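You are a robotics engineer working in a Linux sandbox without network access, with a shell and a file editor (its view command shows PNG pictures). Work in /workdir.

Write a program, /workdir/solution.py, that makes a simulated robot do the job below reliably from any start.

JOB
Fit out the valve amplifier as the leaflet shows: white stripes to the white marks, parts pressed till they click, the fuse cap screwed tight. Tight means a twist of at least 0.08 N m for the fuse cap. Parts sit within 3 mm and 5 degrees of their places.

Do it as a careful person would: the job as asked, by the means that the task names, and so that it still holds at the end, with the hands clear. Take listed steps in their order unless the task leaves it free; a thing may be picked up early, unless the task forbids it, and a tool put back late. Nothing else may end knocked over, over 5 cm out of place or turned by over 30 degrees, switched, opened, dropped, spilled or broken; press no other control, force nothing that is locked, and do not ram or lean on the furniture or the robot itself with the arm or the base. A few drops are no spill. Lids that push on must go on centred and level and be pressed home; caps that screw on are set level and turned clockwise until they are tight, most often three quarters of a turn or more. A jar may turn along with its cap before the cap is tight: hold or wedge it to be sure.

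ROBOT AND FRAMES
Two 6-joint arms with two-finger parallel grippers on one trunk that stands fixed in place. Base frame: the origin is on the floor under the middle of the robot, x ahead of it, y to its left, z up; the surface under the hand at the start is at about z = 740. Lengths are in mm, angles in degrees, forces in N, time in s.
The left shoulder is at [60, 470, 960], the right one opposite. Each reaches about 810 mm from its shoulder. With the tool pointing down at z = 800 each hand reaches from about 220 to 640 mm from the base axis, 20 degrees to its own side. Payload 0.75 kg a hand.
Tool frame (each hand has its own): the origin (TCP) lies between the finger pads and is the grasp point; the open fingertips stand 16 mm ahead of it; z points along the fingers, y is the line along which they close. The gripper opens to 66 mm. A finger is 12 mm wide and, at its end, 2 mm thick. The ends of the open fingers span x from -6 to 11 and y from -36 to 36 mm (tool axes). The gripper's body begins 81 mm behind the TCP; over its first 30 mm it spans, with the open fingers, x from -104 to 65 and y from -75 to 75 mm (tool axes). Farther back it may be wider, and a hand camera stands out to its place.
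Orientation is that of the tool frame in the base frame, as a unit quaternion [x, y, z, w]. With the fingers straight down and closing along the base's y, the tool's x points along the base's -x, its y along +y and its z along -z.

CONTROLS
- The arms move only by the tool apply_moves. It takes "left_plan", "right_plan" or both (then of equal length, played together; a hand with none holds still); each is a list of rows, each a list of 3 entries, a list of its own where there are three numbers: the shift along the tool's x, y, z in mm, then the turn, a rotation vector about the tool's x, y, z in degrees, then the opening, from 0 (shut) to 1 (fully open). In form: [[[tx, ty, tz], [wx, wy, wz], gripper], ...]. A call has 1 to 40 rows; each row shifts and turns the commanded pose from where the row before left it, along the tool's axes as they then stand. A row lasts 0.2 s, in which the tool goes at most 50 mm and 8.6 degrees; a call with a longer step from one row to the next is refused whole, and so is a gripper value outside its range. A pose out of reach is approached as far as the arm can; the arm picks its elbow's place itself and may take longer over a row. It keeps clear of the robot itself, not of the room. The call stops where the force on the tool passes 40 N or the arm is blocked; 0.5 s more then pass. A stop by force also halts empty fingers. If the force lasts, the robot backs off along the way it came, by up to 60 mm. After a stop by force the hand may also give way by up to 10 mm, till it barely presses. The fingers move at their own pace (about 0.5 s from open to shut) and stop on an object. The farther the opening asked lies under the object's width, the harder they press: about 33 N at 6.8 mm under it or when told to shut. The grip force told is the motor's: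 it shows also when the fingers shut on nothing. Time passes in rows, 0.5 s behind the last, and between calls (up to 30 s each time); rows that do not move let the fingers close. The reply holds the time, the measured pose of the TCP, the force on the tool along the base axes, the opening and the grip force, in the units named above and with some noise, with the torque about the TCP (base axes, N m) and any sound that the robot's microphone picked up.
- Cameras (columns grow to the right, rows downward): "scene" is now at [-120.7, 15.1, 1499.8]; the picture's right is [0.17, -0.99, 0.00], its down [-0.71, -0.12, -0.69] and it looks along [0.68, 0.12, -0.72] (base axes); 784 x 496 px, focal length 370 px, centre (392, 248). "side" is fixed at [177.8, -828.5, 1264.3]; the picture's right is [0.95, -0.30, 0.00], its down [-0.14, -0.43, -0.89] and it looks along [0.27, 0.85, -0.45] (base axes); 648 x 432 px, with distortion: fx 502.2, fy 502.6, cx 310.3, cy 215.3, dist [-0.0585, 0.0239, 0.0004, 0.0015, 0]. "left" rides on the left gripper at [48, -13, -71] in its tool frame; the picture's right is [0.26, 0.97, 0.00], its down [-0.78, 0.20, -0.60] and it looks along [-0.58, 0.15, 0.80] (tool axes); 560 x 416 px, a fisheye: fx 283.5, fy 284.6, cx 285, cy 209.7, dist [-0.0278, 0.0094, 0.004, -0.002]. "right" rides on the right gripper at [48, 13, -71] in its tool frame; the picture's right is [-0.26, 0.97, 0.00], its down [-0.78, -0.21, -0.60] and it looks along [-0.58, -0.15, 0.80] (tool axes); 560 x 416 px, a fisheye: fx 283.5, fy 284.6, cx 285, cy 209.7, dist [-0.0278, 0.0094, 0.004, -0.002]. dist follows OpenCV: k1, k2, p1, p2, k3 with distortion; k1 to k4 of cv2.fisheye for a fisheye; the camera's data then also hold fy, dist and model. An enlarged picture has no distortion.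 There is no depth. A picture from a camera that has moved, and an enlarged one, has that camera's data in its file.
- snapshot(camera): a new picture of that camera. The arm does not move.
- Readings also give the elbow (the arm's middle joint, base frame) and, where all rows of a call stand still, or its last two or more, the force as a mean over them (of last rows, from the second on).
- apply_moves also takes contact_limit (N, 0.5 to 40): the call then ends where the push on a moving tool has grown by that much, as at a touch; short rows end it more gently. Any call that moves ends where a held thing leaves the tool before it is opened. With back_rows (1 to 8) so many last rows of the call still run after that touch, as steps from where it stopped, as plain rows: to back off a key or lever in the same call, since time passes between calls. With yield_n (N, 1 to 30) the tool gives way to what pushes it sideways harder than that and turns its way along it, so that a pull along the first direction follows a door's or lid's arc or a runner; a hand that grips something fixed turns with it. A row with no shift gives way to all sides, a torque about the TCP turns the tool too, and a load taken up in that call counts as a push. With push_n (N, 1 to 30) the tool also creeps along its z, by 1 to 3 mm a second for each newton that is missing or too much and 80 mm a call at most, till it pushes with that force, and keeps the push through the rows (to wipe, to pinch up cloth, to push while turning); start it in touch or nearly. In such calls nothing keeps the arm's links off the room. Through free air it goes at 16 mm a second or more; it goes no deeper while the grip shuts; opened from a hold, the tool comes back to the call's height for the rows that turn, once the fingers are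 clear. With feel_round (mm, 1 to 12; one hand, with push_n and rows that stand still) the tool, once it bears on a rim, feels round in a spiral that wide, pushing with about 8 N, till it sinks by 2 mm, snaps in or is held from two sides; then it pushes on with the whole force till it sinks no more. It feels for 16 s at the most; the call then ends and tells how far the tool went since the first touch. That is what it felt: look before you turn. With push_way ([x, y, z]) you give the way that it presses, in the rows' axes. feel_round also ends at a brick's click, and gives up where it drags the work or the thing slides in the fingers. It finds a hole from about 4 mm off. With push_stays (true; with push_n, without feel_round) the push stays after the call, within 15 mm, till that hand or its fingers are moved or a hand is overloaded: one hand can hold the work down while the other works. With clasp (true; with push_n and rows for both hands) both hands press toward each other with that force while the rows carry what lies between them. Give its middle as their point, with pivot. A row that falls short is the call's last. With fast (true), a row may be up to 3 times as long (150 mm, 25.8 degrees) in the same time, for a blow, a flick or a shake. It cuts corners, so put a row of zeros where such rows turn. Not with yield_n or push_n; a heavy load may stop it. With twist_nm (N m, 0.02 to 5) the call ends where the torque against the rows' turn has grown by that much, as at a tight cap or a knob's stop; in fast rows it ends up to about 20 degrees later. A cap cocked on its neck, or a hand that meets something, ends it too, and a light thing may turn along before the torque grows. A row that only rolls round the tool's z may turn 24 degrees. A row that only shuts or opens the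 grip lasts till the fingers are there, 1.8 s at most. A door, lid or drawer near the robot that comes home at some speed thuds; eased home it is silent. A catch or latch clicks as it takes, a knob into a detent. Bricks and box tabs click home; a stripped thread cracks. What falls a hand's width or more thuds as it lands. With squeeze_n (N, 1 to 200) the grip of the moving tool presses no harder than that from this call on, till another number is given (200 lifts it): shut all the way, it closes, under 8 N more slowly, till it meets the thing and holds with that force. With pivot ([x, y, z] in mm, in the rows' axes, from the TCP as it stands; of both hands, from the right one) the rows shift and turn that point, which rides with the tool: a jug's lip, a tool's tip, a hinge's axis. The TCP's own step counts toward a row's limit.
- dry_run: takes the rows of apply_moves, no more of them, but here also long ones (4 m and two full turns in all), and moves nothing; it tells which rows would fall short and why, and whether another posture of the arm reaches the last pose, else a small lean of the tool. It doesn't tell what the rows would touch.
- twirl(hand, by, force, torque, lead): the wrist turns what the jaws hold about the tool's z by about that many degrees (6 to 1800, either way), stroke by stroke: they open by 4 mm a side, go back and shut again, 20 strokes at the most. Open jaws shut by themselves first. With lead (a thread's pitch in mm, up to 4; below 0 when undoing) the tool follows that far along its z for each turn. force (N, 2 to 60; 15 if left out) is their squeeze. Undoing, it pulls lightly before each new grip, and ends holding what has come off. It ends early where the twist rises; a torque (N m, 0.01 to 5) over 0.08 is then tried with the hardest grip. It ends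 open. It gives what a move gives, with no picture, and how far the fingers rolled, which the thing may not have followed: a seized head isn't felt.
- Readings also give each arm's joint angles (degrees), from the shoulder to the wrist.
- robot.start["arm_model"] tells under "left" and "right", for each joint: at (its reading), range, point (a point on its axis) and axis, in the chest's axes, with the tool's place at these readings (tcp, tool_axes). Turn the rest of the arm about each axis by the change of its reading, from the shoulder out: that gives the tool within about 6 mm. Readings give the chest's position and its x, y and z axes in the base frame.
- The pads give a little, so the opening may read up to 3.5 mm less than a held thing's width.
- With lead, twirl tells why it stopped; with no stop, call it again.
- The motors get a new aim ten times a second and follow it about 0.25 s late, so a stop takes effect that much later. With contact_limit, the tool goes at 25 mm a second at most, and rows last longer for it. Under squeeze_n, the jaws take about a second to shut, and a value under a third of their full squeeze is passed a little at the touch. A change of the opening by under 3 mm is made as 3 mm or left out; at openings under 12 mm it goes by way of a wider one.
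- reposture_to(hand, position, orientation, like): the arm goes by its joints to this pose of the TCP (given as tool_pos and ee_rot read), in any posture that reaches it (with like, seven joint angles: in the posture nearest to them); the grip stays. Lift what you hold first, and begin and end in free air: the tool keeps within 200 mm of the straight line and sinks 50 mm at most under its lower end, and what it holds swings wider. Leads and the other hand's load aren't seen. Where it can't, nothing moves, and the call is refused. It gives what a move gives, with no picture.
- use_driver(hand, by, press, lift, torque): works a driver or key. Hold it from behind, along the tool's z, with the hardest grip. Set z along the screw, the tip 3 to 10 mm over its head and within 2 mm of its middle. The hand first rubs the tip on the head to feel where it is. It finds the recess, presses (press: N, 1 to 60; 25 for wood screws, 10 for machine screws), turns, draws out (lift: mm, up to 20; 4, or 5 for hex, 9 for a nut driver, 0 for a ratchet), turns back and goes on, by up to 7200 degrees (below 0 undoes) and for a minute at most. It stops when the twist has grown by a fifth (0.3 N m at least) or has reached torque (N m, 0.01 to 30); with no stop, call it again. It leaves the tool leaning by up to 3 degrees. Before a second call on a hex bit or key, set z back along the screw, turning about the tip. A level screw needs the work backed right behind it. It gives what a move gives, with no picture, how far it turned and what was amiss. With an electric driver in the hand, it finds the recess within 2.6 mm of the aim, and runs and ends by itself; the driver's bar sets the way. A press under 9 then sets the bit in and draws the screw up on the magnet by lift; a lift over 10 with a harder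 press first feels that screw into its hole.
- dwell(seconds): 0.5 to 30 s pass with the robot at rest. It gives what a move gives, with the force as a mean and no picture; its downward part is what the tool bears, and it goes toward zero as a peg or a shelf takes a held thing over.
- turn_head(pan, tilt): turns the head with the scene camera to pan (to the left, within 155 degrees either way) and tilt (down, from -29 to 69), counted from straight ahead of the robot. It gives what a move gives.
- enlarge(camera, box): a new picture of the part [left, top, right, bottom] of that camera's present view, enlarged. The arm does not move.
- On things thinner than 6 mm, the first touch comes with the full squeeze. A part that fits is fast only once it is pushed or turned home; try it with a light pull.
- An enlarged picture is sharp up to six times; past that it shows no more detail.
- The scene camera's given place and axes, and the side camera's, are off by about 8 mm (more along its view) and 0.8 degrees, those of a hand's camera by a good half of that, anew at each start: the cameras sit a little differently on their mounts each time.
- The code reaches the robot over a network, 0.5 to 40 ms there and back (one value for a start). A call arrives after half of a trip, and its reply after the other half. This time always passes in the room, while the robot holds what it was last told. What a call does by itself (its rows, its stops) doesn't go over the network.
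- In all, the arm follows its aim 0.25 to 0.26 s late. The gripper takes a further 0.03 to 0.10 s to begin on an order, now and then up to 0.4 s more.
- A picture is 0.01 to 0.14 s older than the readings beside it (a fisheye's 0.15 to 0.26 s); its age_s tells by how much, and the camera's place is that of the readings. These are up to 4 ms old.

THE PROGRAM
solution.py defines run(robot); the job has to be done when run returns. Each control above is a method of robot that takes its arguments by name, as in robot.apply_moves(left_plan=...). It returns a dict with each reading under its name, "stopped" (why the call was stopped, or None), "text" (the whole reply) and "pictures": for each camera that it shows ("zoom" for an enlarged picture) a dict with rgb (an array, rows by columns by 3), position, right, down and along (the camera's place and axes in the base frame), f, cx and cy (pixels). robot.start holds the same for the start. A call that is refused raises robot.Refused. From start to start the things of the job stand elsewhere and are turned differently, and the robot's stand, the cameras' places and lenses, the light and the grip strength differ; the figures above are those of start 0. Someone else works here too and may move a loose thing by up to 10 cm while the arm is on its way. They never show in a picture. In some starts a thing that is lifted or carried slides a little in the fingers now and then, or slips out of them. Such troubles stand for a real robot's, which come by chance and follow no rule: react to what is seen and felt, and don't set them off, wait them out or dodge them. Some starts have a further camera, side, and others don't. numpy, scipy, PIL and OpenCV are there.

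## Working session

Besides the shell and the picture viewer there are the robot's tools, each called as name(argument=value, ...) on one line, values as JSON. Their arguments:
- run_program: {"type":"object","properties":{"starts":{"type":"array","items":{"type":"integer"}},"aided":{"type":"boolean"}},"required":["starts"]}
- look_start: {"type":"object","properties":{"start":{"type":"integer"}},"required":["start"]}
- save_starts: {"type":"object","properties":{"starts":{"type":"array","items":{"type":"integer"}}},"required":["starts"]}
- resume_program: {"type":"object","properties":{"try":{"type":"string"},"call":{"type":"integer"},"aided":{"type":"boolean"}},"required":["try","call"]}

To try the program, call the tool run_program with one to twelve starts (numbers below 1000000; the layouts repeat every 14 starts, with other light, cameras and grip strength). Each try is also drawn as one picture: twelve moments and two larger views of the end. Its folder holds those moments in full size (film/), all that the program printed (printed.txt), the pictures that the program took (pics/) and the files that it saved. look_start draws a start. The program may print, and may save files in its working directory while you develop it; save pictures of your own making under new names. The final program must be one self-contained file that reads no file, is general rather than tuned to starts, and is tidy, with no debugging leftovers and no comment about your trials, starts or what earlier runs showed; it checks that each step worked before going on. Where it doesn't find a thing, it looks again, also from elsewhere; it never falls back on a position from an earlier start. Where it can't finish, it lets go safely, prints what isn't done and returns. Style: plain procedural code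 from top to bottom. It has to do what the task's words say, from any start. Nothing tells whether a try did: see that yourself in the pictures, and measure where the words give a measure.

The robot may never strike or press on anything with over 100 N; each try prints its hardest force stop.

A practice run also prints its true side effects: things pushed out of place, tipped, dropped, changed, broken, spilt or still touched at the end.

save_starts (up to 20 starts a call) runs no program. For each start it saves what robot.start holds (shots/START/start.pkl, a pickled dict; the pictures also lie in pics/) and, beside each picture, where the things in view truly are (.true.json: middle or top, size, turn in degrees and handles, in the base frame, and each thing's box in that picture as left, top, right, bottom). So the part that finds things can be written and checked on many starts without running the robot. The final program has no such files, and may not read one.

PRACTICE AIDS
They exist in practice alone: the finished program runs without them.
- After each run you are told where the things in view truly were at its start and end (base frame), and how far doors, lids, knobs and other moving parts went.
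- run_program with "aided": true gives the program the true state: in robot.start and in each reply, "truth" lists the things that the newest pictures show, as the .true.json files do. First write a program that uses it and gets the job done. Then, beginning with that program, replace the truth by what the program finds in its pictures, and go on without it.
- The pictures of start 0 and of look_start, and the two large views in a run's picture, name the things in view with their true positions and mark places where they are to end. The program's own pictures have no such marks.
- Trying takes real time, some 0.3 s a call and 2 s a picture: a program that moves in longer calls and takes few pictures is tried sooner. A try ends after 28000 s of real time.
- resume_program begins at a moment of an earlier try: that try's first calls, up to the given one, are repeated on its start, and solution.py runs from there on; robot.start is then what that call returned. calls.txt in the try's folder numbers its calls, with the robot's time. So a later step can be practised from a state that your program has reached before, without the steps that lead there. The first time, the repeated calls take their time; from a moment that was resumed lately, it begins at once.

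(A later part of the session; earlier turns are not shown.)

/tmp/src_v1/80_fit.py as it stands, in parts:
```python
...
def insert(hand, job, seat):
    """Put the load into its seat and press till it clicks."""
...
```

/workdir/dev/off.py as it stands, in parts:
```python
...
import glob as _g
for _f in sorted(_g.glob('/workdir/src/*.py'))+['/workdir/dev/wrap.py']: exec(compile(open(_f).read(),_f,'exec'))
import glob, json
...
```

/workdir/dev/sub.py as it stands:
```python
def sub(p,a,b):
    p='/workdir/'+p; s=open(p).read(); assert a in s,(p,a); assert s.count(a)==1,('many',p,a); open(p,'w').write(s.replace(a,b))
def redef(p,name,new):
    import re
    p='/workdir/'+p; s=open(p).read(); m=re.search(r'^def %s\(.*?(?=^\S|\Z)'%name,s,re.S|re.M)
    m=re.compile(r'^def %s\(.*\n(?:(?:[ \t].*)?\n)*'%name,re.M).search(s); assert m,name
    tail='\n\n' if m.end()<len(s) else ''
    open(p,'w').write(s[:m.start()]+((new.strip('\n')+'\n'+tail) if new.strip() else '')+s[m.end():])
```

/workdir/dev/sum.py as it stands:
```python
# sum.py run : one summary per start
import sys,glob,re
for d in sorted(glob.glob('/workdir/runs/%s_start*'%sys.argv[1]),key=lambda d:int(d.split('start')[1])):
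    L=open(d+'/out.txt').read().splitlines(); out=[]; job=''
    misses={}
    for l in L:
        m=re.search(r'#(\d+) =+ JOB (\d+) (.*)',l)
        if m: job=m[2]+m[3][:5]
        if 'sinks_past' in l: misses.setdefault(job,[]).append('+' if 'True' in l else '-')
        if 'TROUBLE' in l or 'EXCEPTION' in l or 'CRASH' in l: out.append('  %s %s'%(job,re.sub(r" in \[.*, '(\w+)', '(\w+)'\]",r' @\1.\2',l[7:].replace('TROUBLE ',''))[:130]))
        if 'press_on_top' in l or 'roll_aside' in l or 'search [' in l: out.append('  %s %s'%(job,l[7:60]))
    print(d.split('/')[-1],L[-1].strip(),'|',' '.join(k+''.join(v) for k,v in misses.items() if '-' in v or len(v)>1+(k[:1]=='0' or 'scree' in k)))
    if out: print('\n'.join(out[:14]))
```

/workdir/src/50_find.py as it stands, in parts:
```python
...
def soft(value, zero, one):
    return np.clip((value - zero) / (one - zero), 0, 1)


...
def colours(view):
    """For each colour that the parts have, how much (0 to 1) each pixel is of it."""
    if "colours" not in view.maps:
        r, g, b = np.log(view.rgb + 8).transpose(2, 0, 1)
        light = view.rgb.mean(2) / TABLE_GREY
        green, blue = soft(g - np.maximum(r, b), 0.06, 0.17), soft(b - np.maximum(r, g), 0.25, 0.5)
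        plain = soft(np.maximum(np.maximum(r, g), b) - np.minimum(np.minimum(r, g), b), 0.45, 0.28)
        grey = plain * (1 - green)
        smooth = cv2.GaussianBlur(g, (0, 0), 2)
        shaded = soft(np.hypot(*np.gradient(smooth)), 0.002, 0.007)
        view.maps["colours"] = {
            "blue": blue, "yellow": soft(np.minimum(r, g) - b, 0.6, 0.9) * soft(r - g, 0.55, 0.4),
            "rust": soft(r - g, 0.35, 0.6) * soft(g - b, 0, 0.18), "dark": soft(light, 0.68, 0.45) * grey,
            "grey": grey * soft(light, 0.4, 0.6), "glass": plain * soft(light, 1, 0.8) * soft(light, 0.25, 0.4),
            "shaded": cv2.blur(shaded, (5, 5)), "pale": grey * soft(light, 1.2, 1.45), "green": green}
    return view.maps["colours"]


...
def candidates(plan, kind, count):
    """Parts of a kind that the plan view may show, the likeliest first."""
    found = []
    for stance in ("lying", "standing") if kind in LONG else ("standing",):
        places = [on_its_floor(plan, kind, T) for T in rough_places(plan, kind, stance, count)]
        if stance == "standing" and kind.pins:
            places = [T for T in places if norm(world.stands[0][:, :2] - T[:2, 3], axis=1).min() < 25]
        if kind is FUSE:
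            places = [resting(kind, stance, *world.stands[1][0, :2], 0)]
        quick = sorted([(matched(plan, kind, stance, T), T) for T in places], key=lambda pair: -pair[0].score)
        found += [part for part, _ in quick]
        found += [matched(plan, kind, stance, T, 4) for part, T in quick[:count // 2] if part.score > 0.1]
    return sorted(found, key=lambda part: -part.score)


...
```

```bash
cd /workdir; cat > /tmp/ed1.py <<'EOF'
import sys; sys.path.insert(0,'/workdir/dev')
from sub import *
F='src/50_find.py'
sub(F,'"dark": soft(light, 0.68, 0.45) * grey,','"dark": soft(light, 0.75, 0.5) * grey,')
sub(F,'"grey": grey * soft(light, 0.4, 0.6), "glass": plain * soft(light, 1, 0.8) * soft(light, 0.25, 0.4),','"grey": grey * soft(light, 0.3, 0.5), "glass": plain * soft(light, 1.15, 0.85) * soft(light, 0.25, 0.4),')
EOF
python /tmp/ed1.py; ls shots | head -80 | tr '\n' ' '; ls shots/100 shots/100/pics; cat shots/100/pics/*scene.true.json | head -c 3000; cat runs/031_start46/calls.txt | head -5; ls runs/031_start46 | head -50 | tr '\n' ' '
```

```text
0 1 10 100 101 102 103 104 105 106 107 108 109 11 110 111 112 113 114 115 116 117 118 119 12 120 121 122 123 124 125 126 127 128 129 13 130 131 132 133 134 135 136 137 138 139 2 3 4 5 6 7 8 9 shots/100:
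pics
start.pkl

shots/100/pics:
000_left.json
000_left.png
000_left.true.json
000_right.json
000_right.png
000_right.true.json
000_scene.json
000_scene.png
000_scene.true.json
000_side.json
000_side.png
000_side.true.json
{"time_s": 0.0, "things": [{"name": "amplifier chassis", "centre": [524.0, 44.0, 789.0], "size": [304.0, 200.0, 98.0], "yaw": -168.0, "tilt": 0, "foot_top_z": [740.0, 838.0], "box": [341, 139, 425, 236]}, {"name": "fuse", "centre": [555.0, -180.0, 764.0], "size": [6.0, 6.0, 32.0], "yaw": -90.0, "tilt": 0, "foot_top_z": [748.0, 780.0]}, {"name": "transformer cover", "centre": [609.0, -327.0, 776.0], "size": [58.0, 70.0, 56.0], "yaw": -83.0, "tilt": 0, "foot_top_z": [748.0, 804.0], "box": [483, 148, 511, 178]}, {"name": "large valve", "centre": [568.0, 254.0, 768.0], "size": [42.0, 42.0, 114.0], "yaw": -27.0, "tilt": 89, "foot_top_z": [738.0, 799.0], "box": [298, 167, 332, 185]}, {"name": "large valve", "centre": [647.0, 421.0, 767.0], "size": [42.0, 42.0, 114.0], "yaw": -114.0, "tilt": 84, "foot_top_z": [738.0, 795.0], "box": [260, 146, 274, 174]}, {"name": "brown-based valve", "centre": [713.0, 403.0, 765.0], "size": [30.0, 30.0, 93.0], "yaw": 122.0, "tilt": 96, "foot_top_z": [742.0, 789.0], "box": [272, 135, 281, 157]}, {"name": "small valve", "centre": [685.0, 319.0, 758.0], "size": [21.0, 21.0, 66.0], "yaw": 158.0, "tilt": 90, "foot_top_z": [744.0, 773.0], "box": [292, 148, 310, 158]}, {"name": "small valve", "centre": [543.0, 397.0, 758.0], "size": [21.0, 21.0, 66.0], "yaw": -172.0, "tilt": 91, "foot_top_z": [746.0, 771.0], "box": [259, 181, 280, 188]}, {"name": "valve screen", "centre": [367.0, 306.0, 758.0], "size": [36.0, 36.0, 76.0], "yaw": -165.0, "tilt": 90, "foot_top_z": [735.0, 781.0], "box": [273, 221, 303, 239]}, {"name": "valve screen", "centre":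 [456.0, 365.0, 766.0], "size": [36.0, 36.0, 76.0], "yaw": -80.0, "tilt": 90, "foot_top_z": [741.0, 790.0], "box": [266, 191, 280, 218]}, {"name": "capacitor", "centre": [680.0, -209.0, 763.0], "size": [30.0, 30.0, 60.0], "yaw": -175.0, "tilt": 90, "foot_top_z": [744.0, 782.0]}, {"name": "capacitor", "centre": [633.0, -242.0, 763.0], "size": [30.0, 30.0, 60.0], "yaw": 124.0, "tilt": 90, "foot_top_z": [745.0, 781.0], "box": [460, 152, 478, 170]}, {"name": "grey knob", "centre": [422.0, -145.0, 757.0], "size": [25.0, 25.0, 18.0], "yaw": 15.0, "tilt": 0, "foot_top_z": [748.0, 766.0], "box": [440, 209, 449, 219]}, {"name": "black knob", "centre": [496.0, -254.0, 757.0], "size": [34.0, 34.0, 18.0], "yaw": -153.0, "tilt": 0, "foot_top_z": [748.0, 766.0], "box": [471, 188, 484, 201]}, {"name": "grey knob", "centre": [281.0, -265.0, 749.0], "size": [25.0, 25.0, 18.0], "yaw": 11.0, "tilt": 0, "foot_top_z": [740.0, 758.0], "box": [487, 251, 498, 262]}, {"name": "fuse cap", "centre": [520.0, -337.0, 760.0], "size": [26.0, 26.0, 25.0], "yaw": 5.0, "tilt": 0, "foot_top_z": [748.0, 773.0], "box": [498, 182, 509, 194]}]}1 0.8 s reposture_to
2 1.5 s reposture_to
3 4.8 s apply_moves
4 5.9 s turn_head
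5 5.9 s snapshot
calls.txt ck0104.pkl ck0124.pkl ck0133.pkl ck0163.pkl ck0221.pkl ck0252.pkl ck0283.pkl film film.png gains.pkl out.txt pics printed.txt solution.py survey0044.jpg survey0075.jpg survey0104.jpg survey0124.jpg survey0165.jpg survey0167.jpg survey0169.jpg survey0171.jpg survey0173.jpg survey0175.jpg survey0178.jpg survey0180.jpg survey0182.jpg survey0184.jpg survey0221.jpg survey0223.jpg survey0225.jpg survey0227.jpg survey0229.jpg survey0231.jpg survey0233.jpg survey0236.jpg survey0238.jpg survey0240.jpg survey0242.jpg survey0252.jpg survey0254.jpg survey0256.jpg survey0258.jpg survey0260.jpg survey0262.jpg survey0264.jpg survey0267.jpg survey0269.jpg survey0271.jpg 
```

```bash
cd /workdir; python dev/sum.py 031; ls /tmp/*.py | tr '\n' ' '
```

```text
031_start43 1345.7 #775 END cpu 200.94 | 
  10large #582 the seat of the large valve is out of reach @seat_part.line_up
031_start46 534.8 #316 END cpu 144.78 | 
   #63 a move was stopped (stopped in row 3 (left hand): the arm was blocked; the commanded pose is now the measured one) @play.play
   #90 a move was stopped (stopped in row 2 (left hand): the arm was blocked; the commanded pose is now the measured one) @play.play
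  0trans #114 the grasp on the transformer cover missed @take_short.pick_up
  1fuse #184 the fuse is not to be seen @loose.search
  1fuse #194 a thing is not in view @find_trays.largest_patch
  1fuse #203 a thing is not in view @find_trays.largest_patch
  1fuse #212 a thing is not in view @find_trays.largest_patch
  1fuse #242 the fuse is not to be seen @loose.search
  1fuse #273 the fuse is not to be seen @loose.search
  1fuse #304 the fuse is not to be seen @loose.search
  1fuse #314 a thing is not in view @find_trays.largest_patch
  1fuse #314 a step failed again and again @run.persist
031_start47 1332.4 #791 END cpu 177.65 | 
  6small #349 roll_aside [] [-19.   14.7  -0. ] cpu 11.6
  8scree #450 the screen is not where it was @look_closely.look_closely
  8scree #528 press_on_top []  cpu 0.4
  11large #634 search []  cpu 2.3
031_start49 1677.2 #997 END cpu 273.53 | 5small---+ 10large-+
  0trans #101 the grasp on the transformer cover missed @take_short.pick_up
  0trans #121 a move was stopped (stopped in row 7 (right hand): the held thing left the tool; the commanded pose is now the measured one) 
  2fuse  #227 press_on_top []  cpu 0.5
  4capac #307 a move was stopped (stopped in row 7 (right hand): the held thing left the tool; the commanded pose is now the measured one) 
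  5small #385 the seat of the small valve is out of reach @seat_part.line_up
  6small #517 the seat of the small valve is out of reach @seat_part.line_up
  8scree #701 press_on_top []  cpu 0.5
  14grey  #965 there is no free way for the arm @line_up.travel
031_start50 1403.0 #765 END cpu 252.83 | 
  4capac #259 search []  cpu 1.3
  5small #328 the seat of the small valve is out of reach @seat_part.line_up
031_start53 1580.2 #930 END cpu 236.82 | 
  1fuse #183 press_on_top []  cpu 0.4
  5small #343 the small valve was not taken over @take_long.hand_over
  10large #628 the large valve was not taken over @take_long.hand_over
  14grey  #805 the grey knob is not where it was @look_closely.look_closely
  14grey  #817 the grey knob is not where it was @look_closely.look_closely
  14grey  #848 the grey knob is not to be seen @loose.search
  14grey  #860 the grey knob is not where it was @look_closely.look_closely
  14grey  #872 the grey knob is not where it was @look_closely.look_closely
  14grey  #884 the grey knob is not where it was @look_closely.look_closely
  14grey  #896 the grey knob is not where it was @look_closely.look_closely
  14grey  #927 the grey knob is not to be seen @loose.search
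  14grey  #927 a step failed again and again @run.persist
031_start54 1354.8 #774 END cpu 238.84 | 2fuse ++ 13grey -+
  13grey  #697 a place is out of reach @straight.line
  13grey  #706 the seat of the grey knob is out of reach @seat_part.line_up
/tmp/a.py /tmp/ba0.py /tmp/ba1.py /tmp/ba2.py /tmp/ba3.py /tmp/c1.py /tmp/c2.py /tmp/c3.py /tmp/e.py /tmp/e1.py /tmp/e2.py /tmp/e3.py /tmp/e4.py /tmp/ed.py /tmp/ed1.py /tmp/ed2.py /tmp/f1.py /tmp/f2.py /tmp/f3.py /tmp/f4.py /tmp/f5.py /tmp/go.py /tmp/h1.py /tmp/h2.py /tmp/h3.py /tmp/h4.py /tmp/h5.py /tmp/j1.py /tmp/j2.py /tmp/j3.py /tmp/j4.py /tmp/j5.py /tmp/j6.py /tmp/k0.py /tmp/k1.py /tmp/k2.py /tmp/k3.py /tmp/l1.py /tmp/l2.py /tmp/l3.py /tmp/l4.py /tmp/pm.py /tmp/st.py /tmp/st2.py /tmp/st3.py /tmp/st4.py /tmp/summ.py /tmp/t.py /tmp/t1.py /tmp/t10.py /tmp/t11.py /tmp/t12.py /tmp/t13.py /tmp/t14.py /tmp/t2.py /tmp/t20.py /tmp/t3.py /tmp/t4.py /tmp/t5.py /tmp/t6.py /tmp/t7.py /tmp/t8.py /tmp/t9.py 
```

```bash
cd /workdir; grep -h "look_closely v" runs/031_start*/out.txt runs/024_start*/out.txt | sed 's/^.*look_closely //; s/  */ /g' | awk '{ $1=""; print }' | sort | cut -c1-110 | awk '{k=$1$2; c[k]++; print}' | sed 's/transformer cover/cov/; s/brown-based valve/brown/; s/ valve//; s/standing/S/; s/lying/L/; s/moved//' | tr '\n' ';' | fold -w 4000
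```

```text
 black knob S 53/28 56/29 56/29  [-0. 0. -0.] 0; black knob S 60/37 60/37 60/37  [ 1. 0. -1.] 0; black knob S 60/49 62/52 62/52  [-0. 0. -0.] 0; black knob S 62/19 63/19 63/19  [1. 0. 0.] 0; black knob S 63/18 63/18 63/18  [ 0. -0. -0.] 0; black knob S 65/63 65/63 65/63  [-0. -1. 1.] 0; black knob S 65/63 67/64 67/64  [-1. -1. -0.] 0; black knob S 67/30 67/30 67/30  [ 1. -0. 1.] 0; black knob S 68/26 68/26 68/26  [-0. -1. 0.] 0; black knob S 68/52 68/52 68/52  [ 1. 0. -1.] 0; black knob S 69/27 69/27 69/27  [ 1. -1. 1.] 0; black knob S 72/65 72/65 72/65  [-1. -0. -0.] 0; brown L 64/52 46/7 65/53 65/53  [ 1. 1. -1.] 2; brown L 68/44 37/8 67/43 67/43  [-3. -1. -2.] 1; brown L 68/56 39/11 68/56 68/56  [ 1. -3. -2.] 7; brown L 69/62 37/6 74/66 74/66  [-15. -10. 10.] 3; brown L 70/58 48/7 70/58 70/58  [ 3. 2. -5.] 4; brown L 73/63 44/9 71/60 71/60  [-2. -1. -4.] 2; brown L 77/64 46/7 60/48 60/48  [-1. -1. -0.] 1; capacitor L 10/1 8/0 68/58 68/58  [-75. -18. 6.] 27; capacitor L 13/3 5/0 46/46 47/47  [-60. -20. 2.] 159; capacitor L 57/55 86/82 85/82 85/82  [ 0. 0. -1.] 177; capacitor L 70/61 47/41 70/61 70/61  [3. 2. 1.] 1; capacitor L 74/54 52/38 74/54 74/54  [ 0. 1. -1.] 1; capacitor L 77/67 55/46 77/67 77/67  [-1. -2. -0.] 1; capacitor L 81/66 52/43 80/66 80/66  [-3. 1. -0.] 0; capacitor L 83/66 55/49 83/66 83/66  [-0. 0. -5.] 3; capacitor L 85/56 57/40 85/56 85/56  [-3. 2. 3.] 0; capacitor L 86/86 55/55 85/85 85/85  [-1. -1. -3.] 0; capacitor L 87/86 55/55 87/86 87/86  [-0. -2. 2.] 1; capacitor L 87/87 56/56 87/87 87/87  [-1. 1. 1.] 1; capacitor L 87/87 57/57 87/87 87/87  [-1. 0. 2.] 0; capacitor L 88/74 57/48 87/73 87/73  [-2. 1. -2.] 5; capacitor L 93/88 61/58 93/88 93/88  [-2. -0. -2.] 1; fuse cap S 49/49 49/49 49/49  [-0. 1. 2.] 0; fuse cap S 49/49 49/49 49/49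  [-3. 0. 1.] 0; fuse cap S 51/51 51/51 51/51  [-2. 1. 2.] 0; fuse cap S 56/56 56/56 56/56  [1. 1. 2.] 0; fuse cap S 60/60 60/60 60/60  [-0. -1. -0.] 0; fuse cap S 62/62 62/62 62/62  [-0. -0. 0.] 0; fuse S 31/18  [-1. 1. -1.] 0; fuse S 33/24  [-0. -0. -3.] 0; fuse S 33/26  [-0. 1. -2.] 1; fuse S 35/22  [ 0. 1. -1.] 0; fuse S 36/18  [ 1. 1. -2.] 0; fuse S 54/31 60/33 55/31  [-1. 2. -3.] 2; grey knob S 20/6 20/6 20/6  [0. 0. 0.] 0; grey knob S 20/6 22/7 22/7  [0. 0. 0.] 0; grey knob S 20/6  [0. 0. 0.] 0; grey knob S 21/6 12/3 12/3  [0. 0. 0.] 0; grey knob S 25/8 22/6 22/6  [0. 0. 0.] 0; grey knob S 27/8 27/8 27/8  [0. 0. 0.] 0; grey knob S 42/36 40/35 40/35  [-1. -1. -2.] 0; grey knob S 43/13 44/13 44/13  [-1. -0. 2.] 0; grey knob S 44/11 44/11 44/11  [ 1. -0. -0.] 0; grey knob S 44/17 44/17 44/17  [-0. -0. -2.] 0; grey knob S 45/26 45/26 44/26  [ 1. 1. -1.] 0; grey knob S 46/14 47/14 47/15  [0. 0. 2.] 0; grey knob S 46/15 45/14 45/15  [ 2. 0. -1.] 0; grey knob S 47/14 47/14 47/14  [ 0. 0. -1.] 0; grey knob S 47/15 48/15 46/14  [ 1. -0. 1.] 0; grey knob S 47/23 46/14 46/14  [-1. 1. -0.] 0; grey knob S 47/28 47/28 47/28  [0. 0. 1.] 0; grey knob S 47/37 47/37 47/37  [ 1. -2. -2.] 0; grey knob S 48/21 48/21 47/21  [ 0. -0. -2.] 0; grey knob S 49/15 49/20 49/20  [ 0. 0. -2.] 0; grey knob S 49/17 50/18 50/18  [ 1. -2. -1.] 0; grey knob S 50/27 50/26 50/26  [-0. -1. -0.] 0; grey knob S 51/23 47/21 47/21  [ 0. 1. -1.] 0; grey knob S 52/16 52/16 52/16  [ 1. -0. -1.] 0; grey knob S 52/24 52/24 52/24  [ 1. -0. -1.] 0; grey knob S 52/32 51/32 51/32  [-0. -0. -3.] 0; grey knob S 53/23 54/23 54/23  [ 2. -2. -1.] 0; grey knob S 54/18 51/17 51/17  [-2. -1. 0.] 0; grey knob S 54/24 54/24 54/24  [ 1. -1. 0.] 0; grey knob S 55/29 55/29 55/29  [ 1. 1. -1.] 0; grey knob S 57/20 57/20 57/20  [-0.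 -1. -1.] 0; grey knob S 57/31 54/29 54/29  [-0. -0. -0.] 0; grey knob S 58/18 57/18 57/18  [ 1. -0. -1.] 0; large L 27/19 24/6 67/51 68/50  [55. 46. -8.] 84; large L 45/37 26/9 49/42 49/41  [ 1. -1. -4.] 3; large L 49/40 21/8 49/40 49/40  [ 0. -0. -3.] 4; large L 55/52 21/9 55/52 55/52  [ 1. -1. 1.] 1; large L 57/40 31/11 60/43 62/44  [ 4. -0. -4.] 1; large L 58/40 26/11 59/40 58/39  [-0. -2. -1.] 3; 
large L 58/57 21/11 54/52 54/52  [-4. -2. 1.] 3; large L 59/57 23/7 61/59 61/59  [ 2. -0. -4.] 4; large L 6/1 10/3 61/59 61/59  [-61. 66. -3.] 39; large L 60/41 30/13 27/23 27/23  [ 1. -1. -2.] 1; large L 61/33 26/10 36/30 53/38  [-0. 0. -4.] 0; large L 62/54 25/8 62/53 62/54  [-2. -1. 3.] 0; large L 62/60 20/6 61/59 61/59  [ 1. 1. -4.] 0; large L 63/58 23/13 63/58 63/58  [-1. -2. 1.] 2; large L 64/57 28/9 64/57 64/57  [-2. 0. -1.] 1; large L 68/41 22/5 68/41 68/41  [-3. -1. -1.] 1; large L 71/40 21/10 72/41 72/41  [-4. -4. -4.] 3; large L 72/57 24/10 74/59 74/59  [-4. -1. 3.] 3; screen L 31/13 31/12 86/82 86/82  [-27. 10. 1.] 7; screen L 51/48 52/49 51/48 51/48  [-0. -1. -2.] 178; screen L 52/50 53/51 42/35 42/35  [-1. -0. -1.] 179; screen L 55/52 55/52 54/51 54/51  [-1. -1. -0.] 177; screen L 58/55 57/55 58/55 58/55  [ 0. -2. -0.] 2; screen L 6/1 5/1  [0. 0. 0.] 0; screen L 60/52 60/52 60/52 60/52  [-1. -2. -1.] 179; screen L 64/56 64/56 64/56 64/56  [-0. -1. -1.] 0; screen L 74/69 74/69 74/69 74/69  [-1. -1. 1.] 1; screen L 78/65 78/65 78/65 78/65  [-1. 0. -0.] 1; screen L 83/73 82/72 83/73 83/73  [ 0. -1. -1.] 179; screen L 84/74 77/67 84/74 84/74  [-3. -2. 2.] 0; screen L 86/75 85/74 86/75 86/75  [-1. -1. -0.] 0; screen L 86/82 86/82 86/82 86/82  [-1. 1. -1.] 176; small L 47/33 43/10 47/30 47/30  [-2. 0. 2.] 0; small L 51/31 48/18 61/38 62/38  [-2. -1. -1.] 5; small L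 57/46 48/17 55/45 54/43  [-2. 2. 3.] 4; small L 58/58 45/26 59/58 59/58  [-0. -1. -0.] 6; small L 60/49 47/14 60/49 60/49  [-1. -0. 0.] 3; small L 61/55 38/11 59/53 59/53  [-1. 1. 0.] 1; small L 61/57 33/7 61/57 61/57  [ 1. 1. -2.] 3; small L 62/56 42/22 63/57 63/57  [-1. -1. -1.] 2; small L 63/44 42/12 64/44 64/44  [-1. -1. -2.] 7; small L 63/46 55/21 66/47 66/47  [39. -0. -2.] 178; small L 63/47 44/10 63/47 63/47  [-1. -1. -1.] 1; small L 63/58 35/10 64/59 64/59  [ 2. 1. -3.] 1; small L 64/57 45/14 64/57 64/56  [ 1. -1. -2.] 2; small L 64/64 56/16 64/64 64/64  [ 0. 0. -0.] 1; small L 65/52 45/24 64/51 64/51  [0. 1. 0.] 1; small L 68/49 39/9 67/49 67/48  [ 2. -0. -2.] 1; small L 68/49 44/9 54/47 54/47  [-1. -0. -1.] 1; small L 69/65 39/13 69/65 69/65  [-1. 1. -1.] 3; small L 70/58 36/11 70/58 70/58  [-0. 2. -3.] 1; small L 72/71 44/17 71/70 71/70  [ 0. -1. -2.] 4; small L 75/67 46/20 74/66 74/66  [-1. -1. -1.] 2; small L 76/63 43/19 76/63 76/63  [-0. -0. 0.] 2; cov S 14/4 47/41 47/41  [31. 44. 1.] 0; cov S 47/27 47/27 47/27  [-3. 3. -4.] 0; cov S 76/33 22/20 48/22  [ 0. -0. 0.] 0; cov S 83/18 29/16 37/15  [-2. -2. -1.] 0; cov S 85/24 85/24 85/24  [-2. 3. 2.] 0; cov S 85/27  [ 0. -2. -0.] 0; cov S 85/48 85/48 85/48  [-0. 1. 1.] 0; cov S 92/77 92/77 92/77  [1. 1. 3.] 0; cov S 93/34 92/34 92/34  [-2. 2. -1.] 0; cov S 93/68 93/68 93/68  [-1. 0. -3.] 0; cov S 93/93 93/93 93/93  [-2. -1. -2.] 0; cov S 96/92 96/92 96/92  [-1. 1. 1.] 0; cov S 97/82 97/82 97/82  [-1. 0. 0.] 0; cov S 98/98 98/98 98/98  [-2. 1. 2.] 0;
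```

```bash
cd /workdir; python - <<'EOF'
import cv2,numpy as np
ims=[cv2.imread('runs/031_start%s/survey%s.jpg'%a) for a in (('46','0104'),)]
import glob
for s in ('43','49','53'):
    ims.append(cv2.imread(sorted(glob.glob('runs/031_start%s/survey*.jpg'%s))[0]))
ims=[cv2.resize(i,(900,int(900*i.shape[0]/i.shape[1])),interpolation=cv2.INTER_AREA) for i in ims]
cv2.imwrite('view/a.png',np.vstack([np.hstack(ims[:2]),np.hstack(ims[2:])]))
EOF
```

```text
(no output)
```

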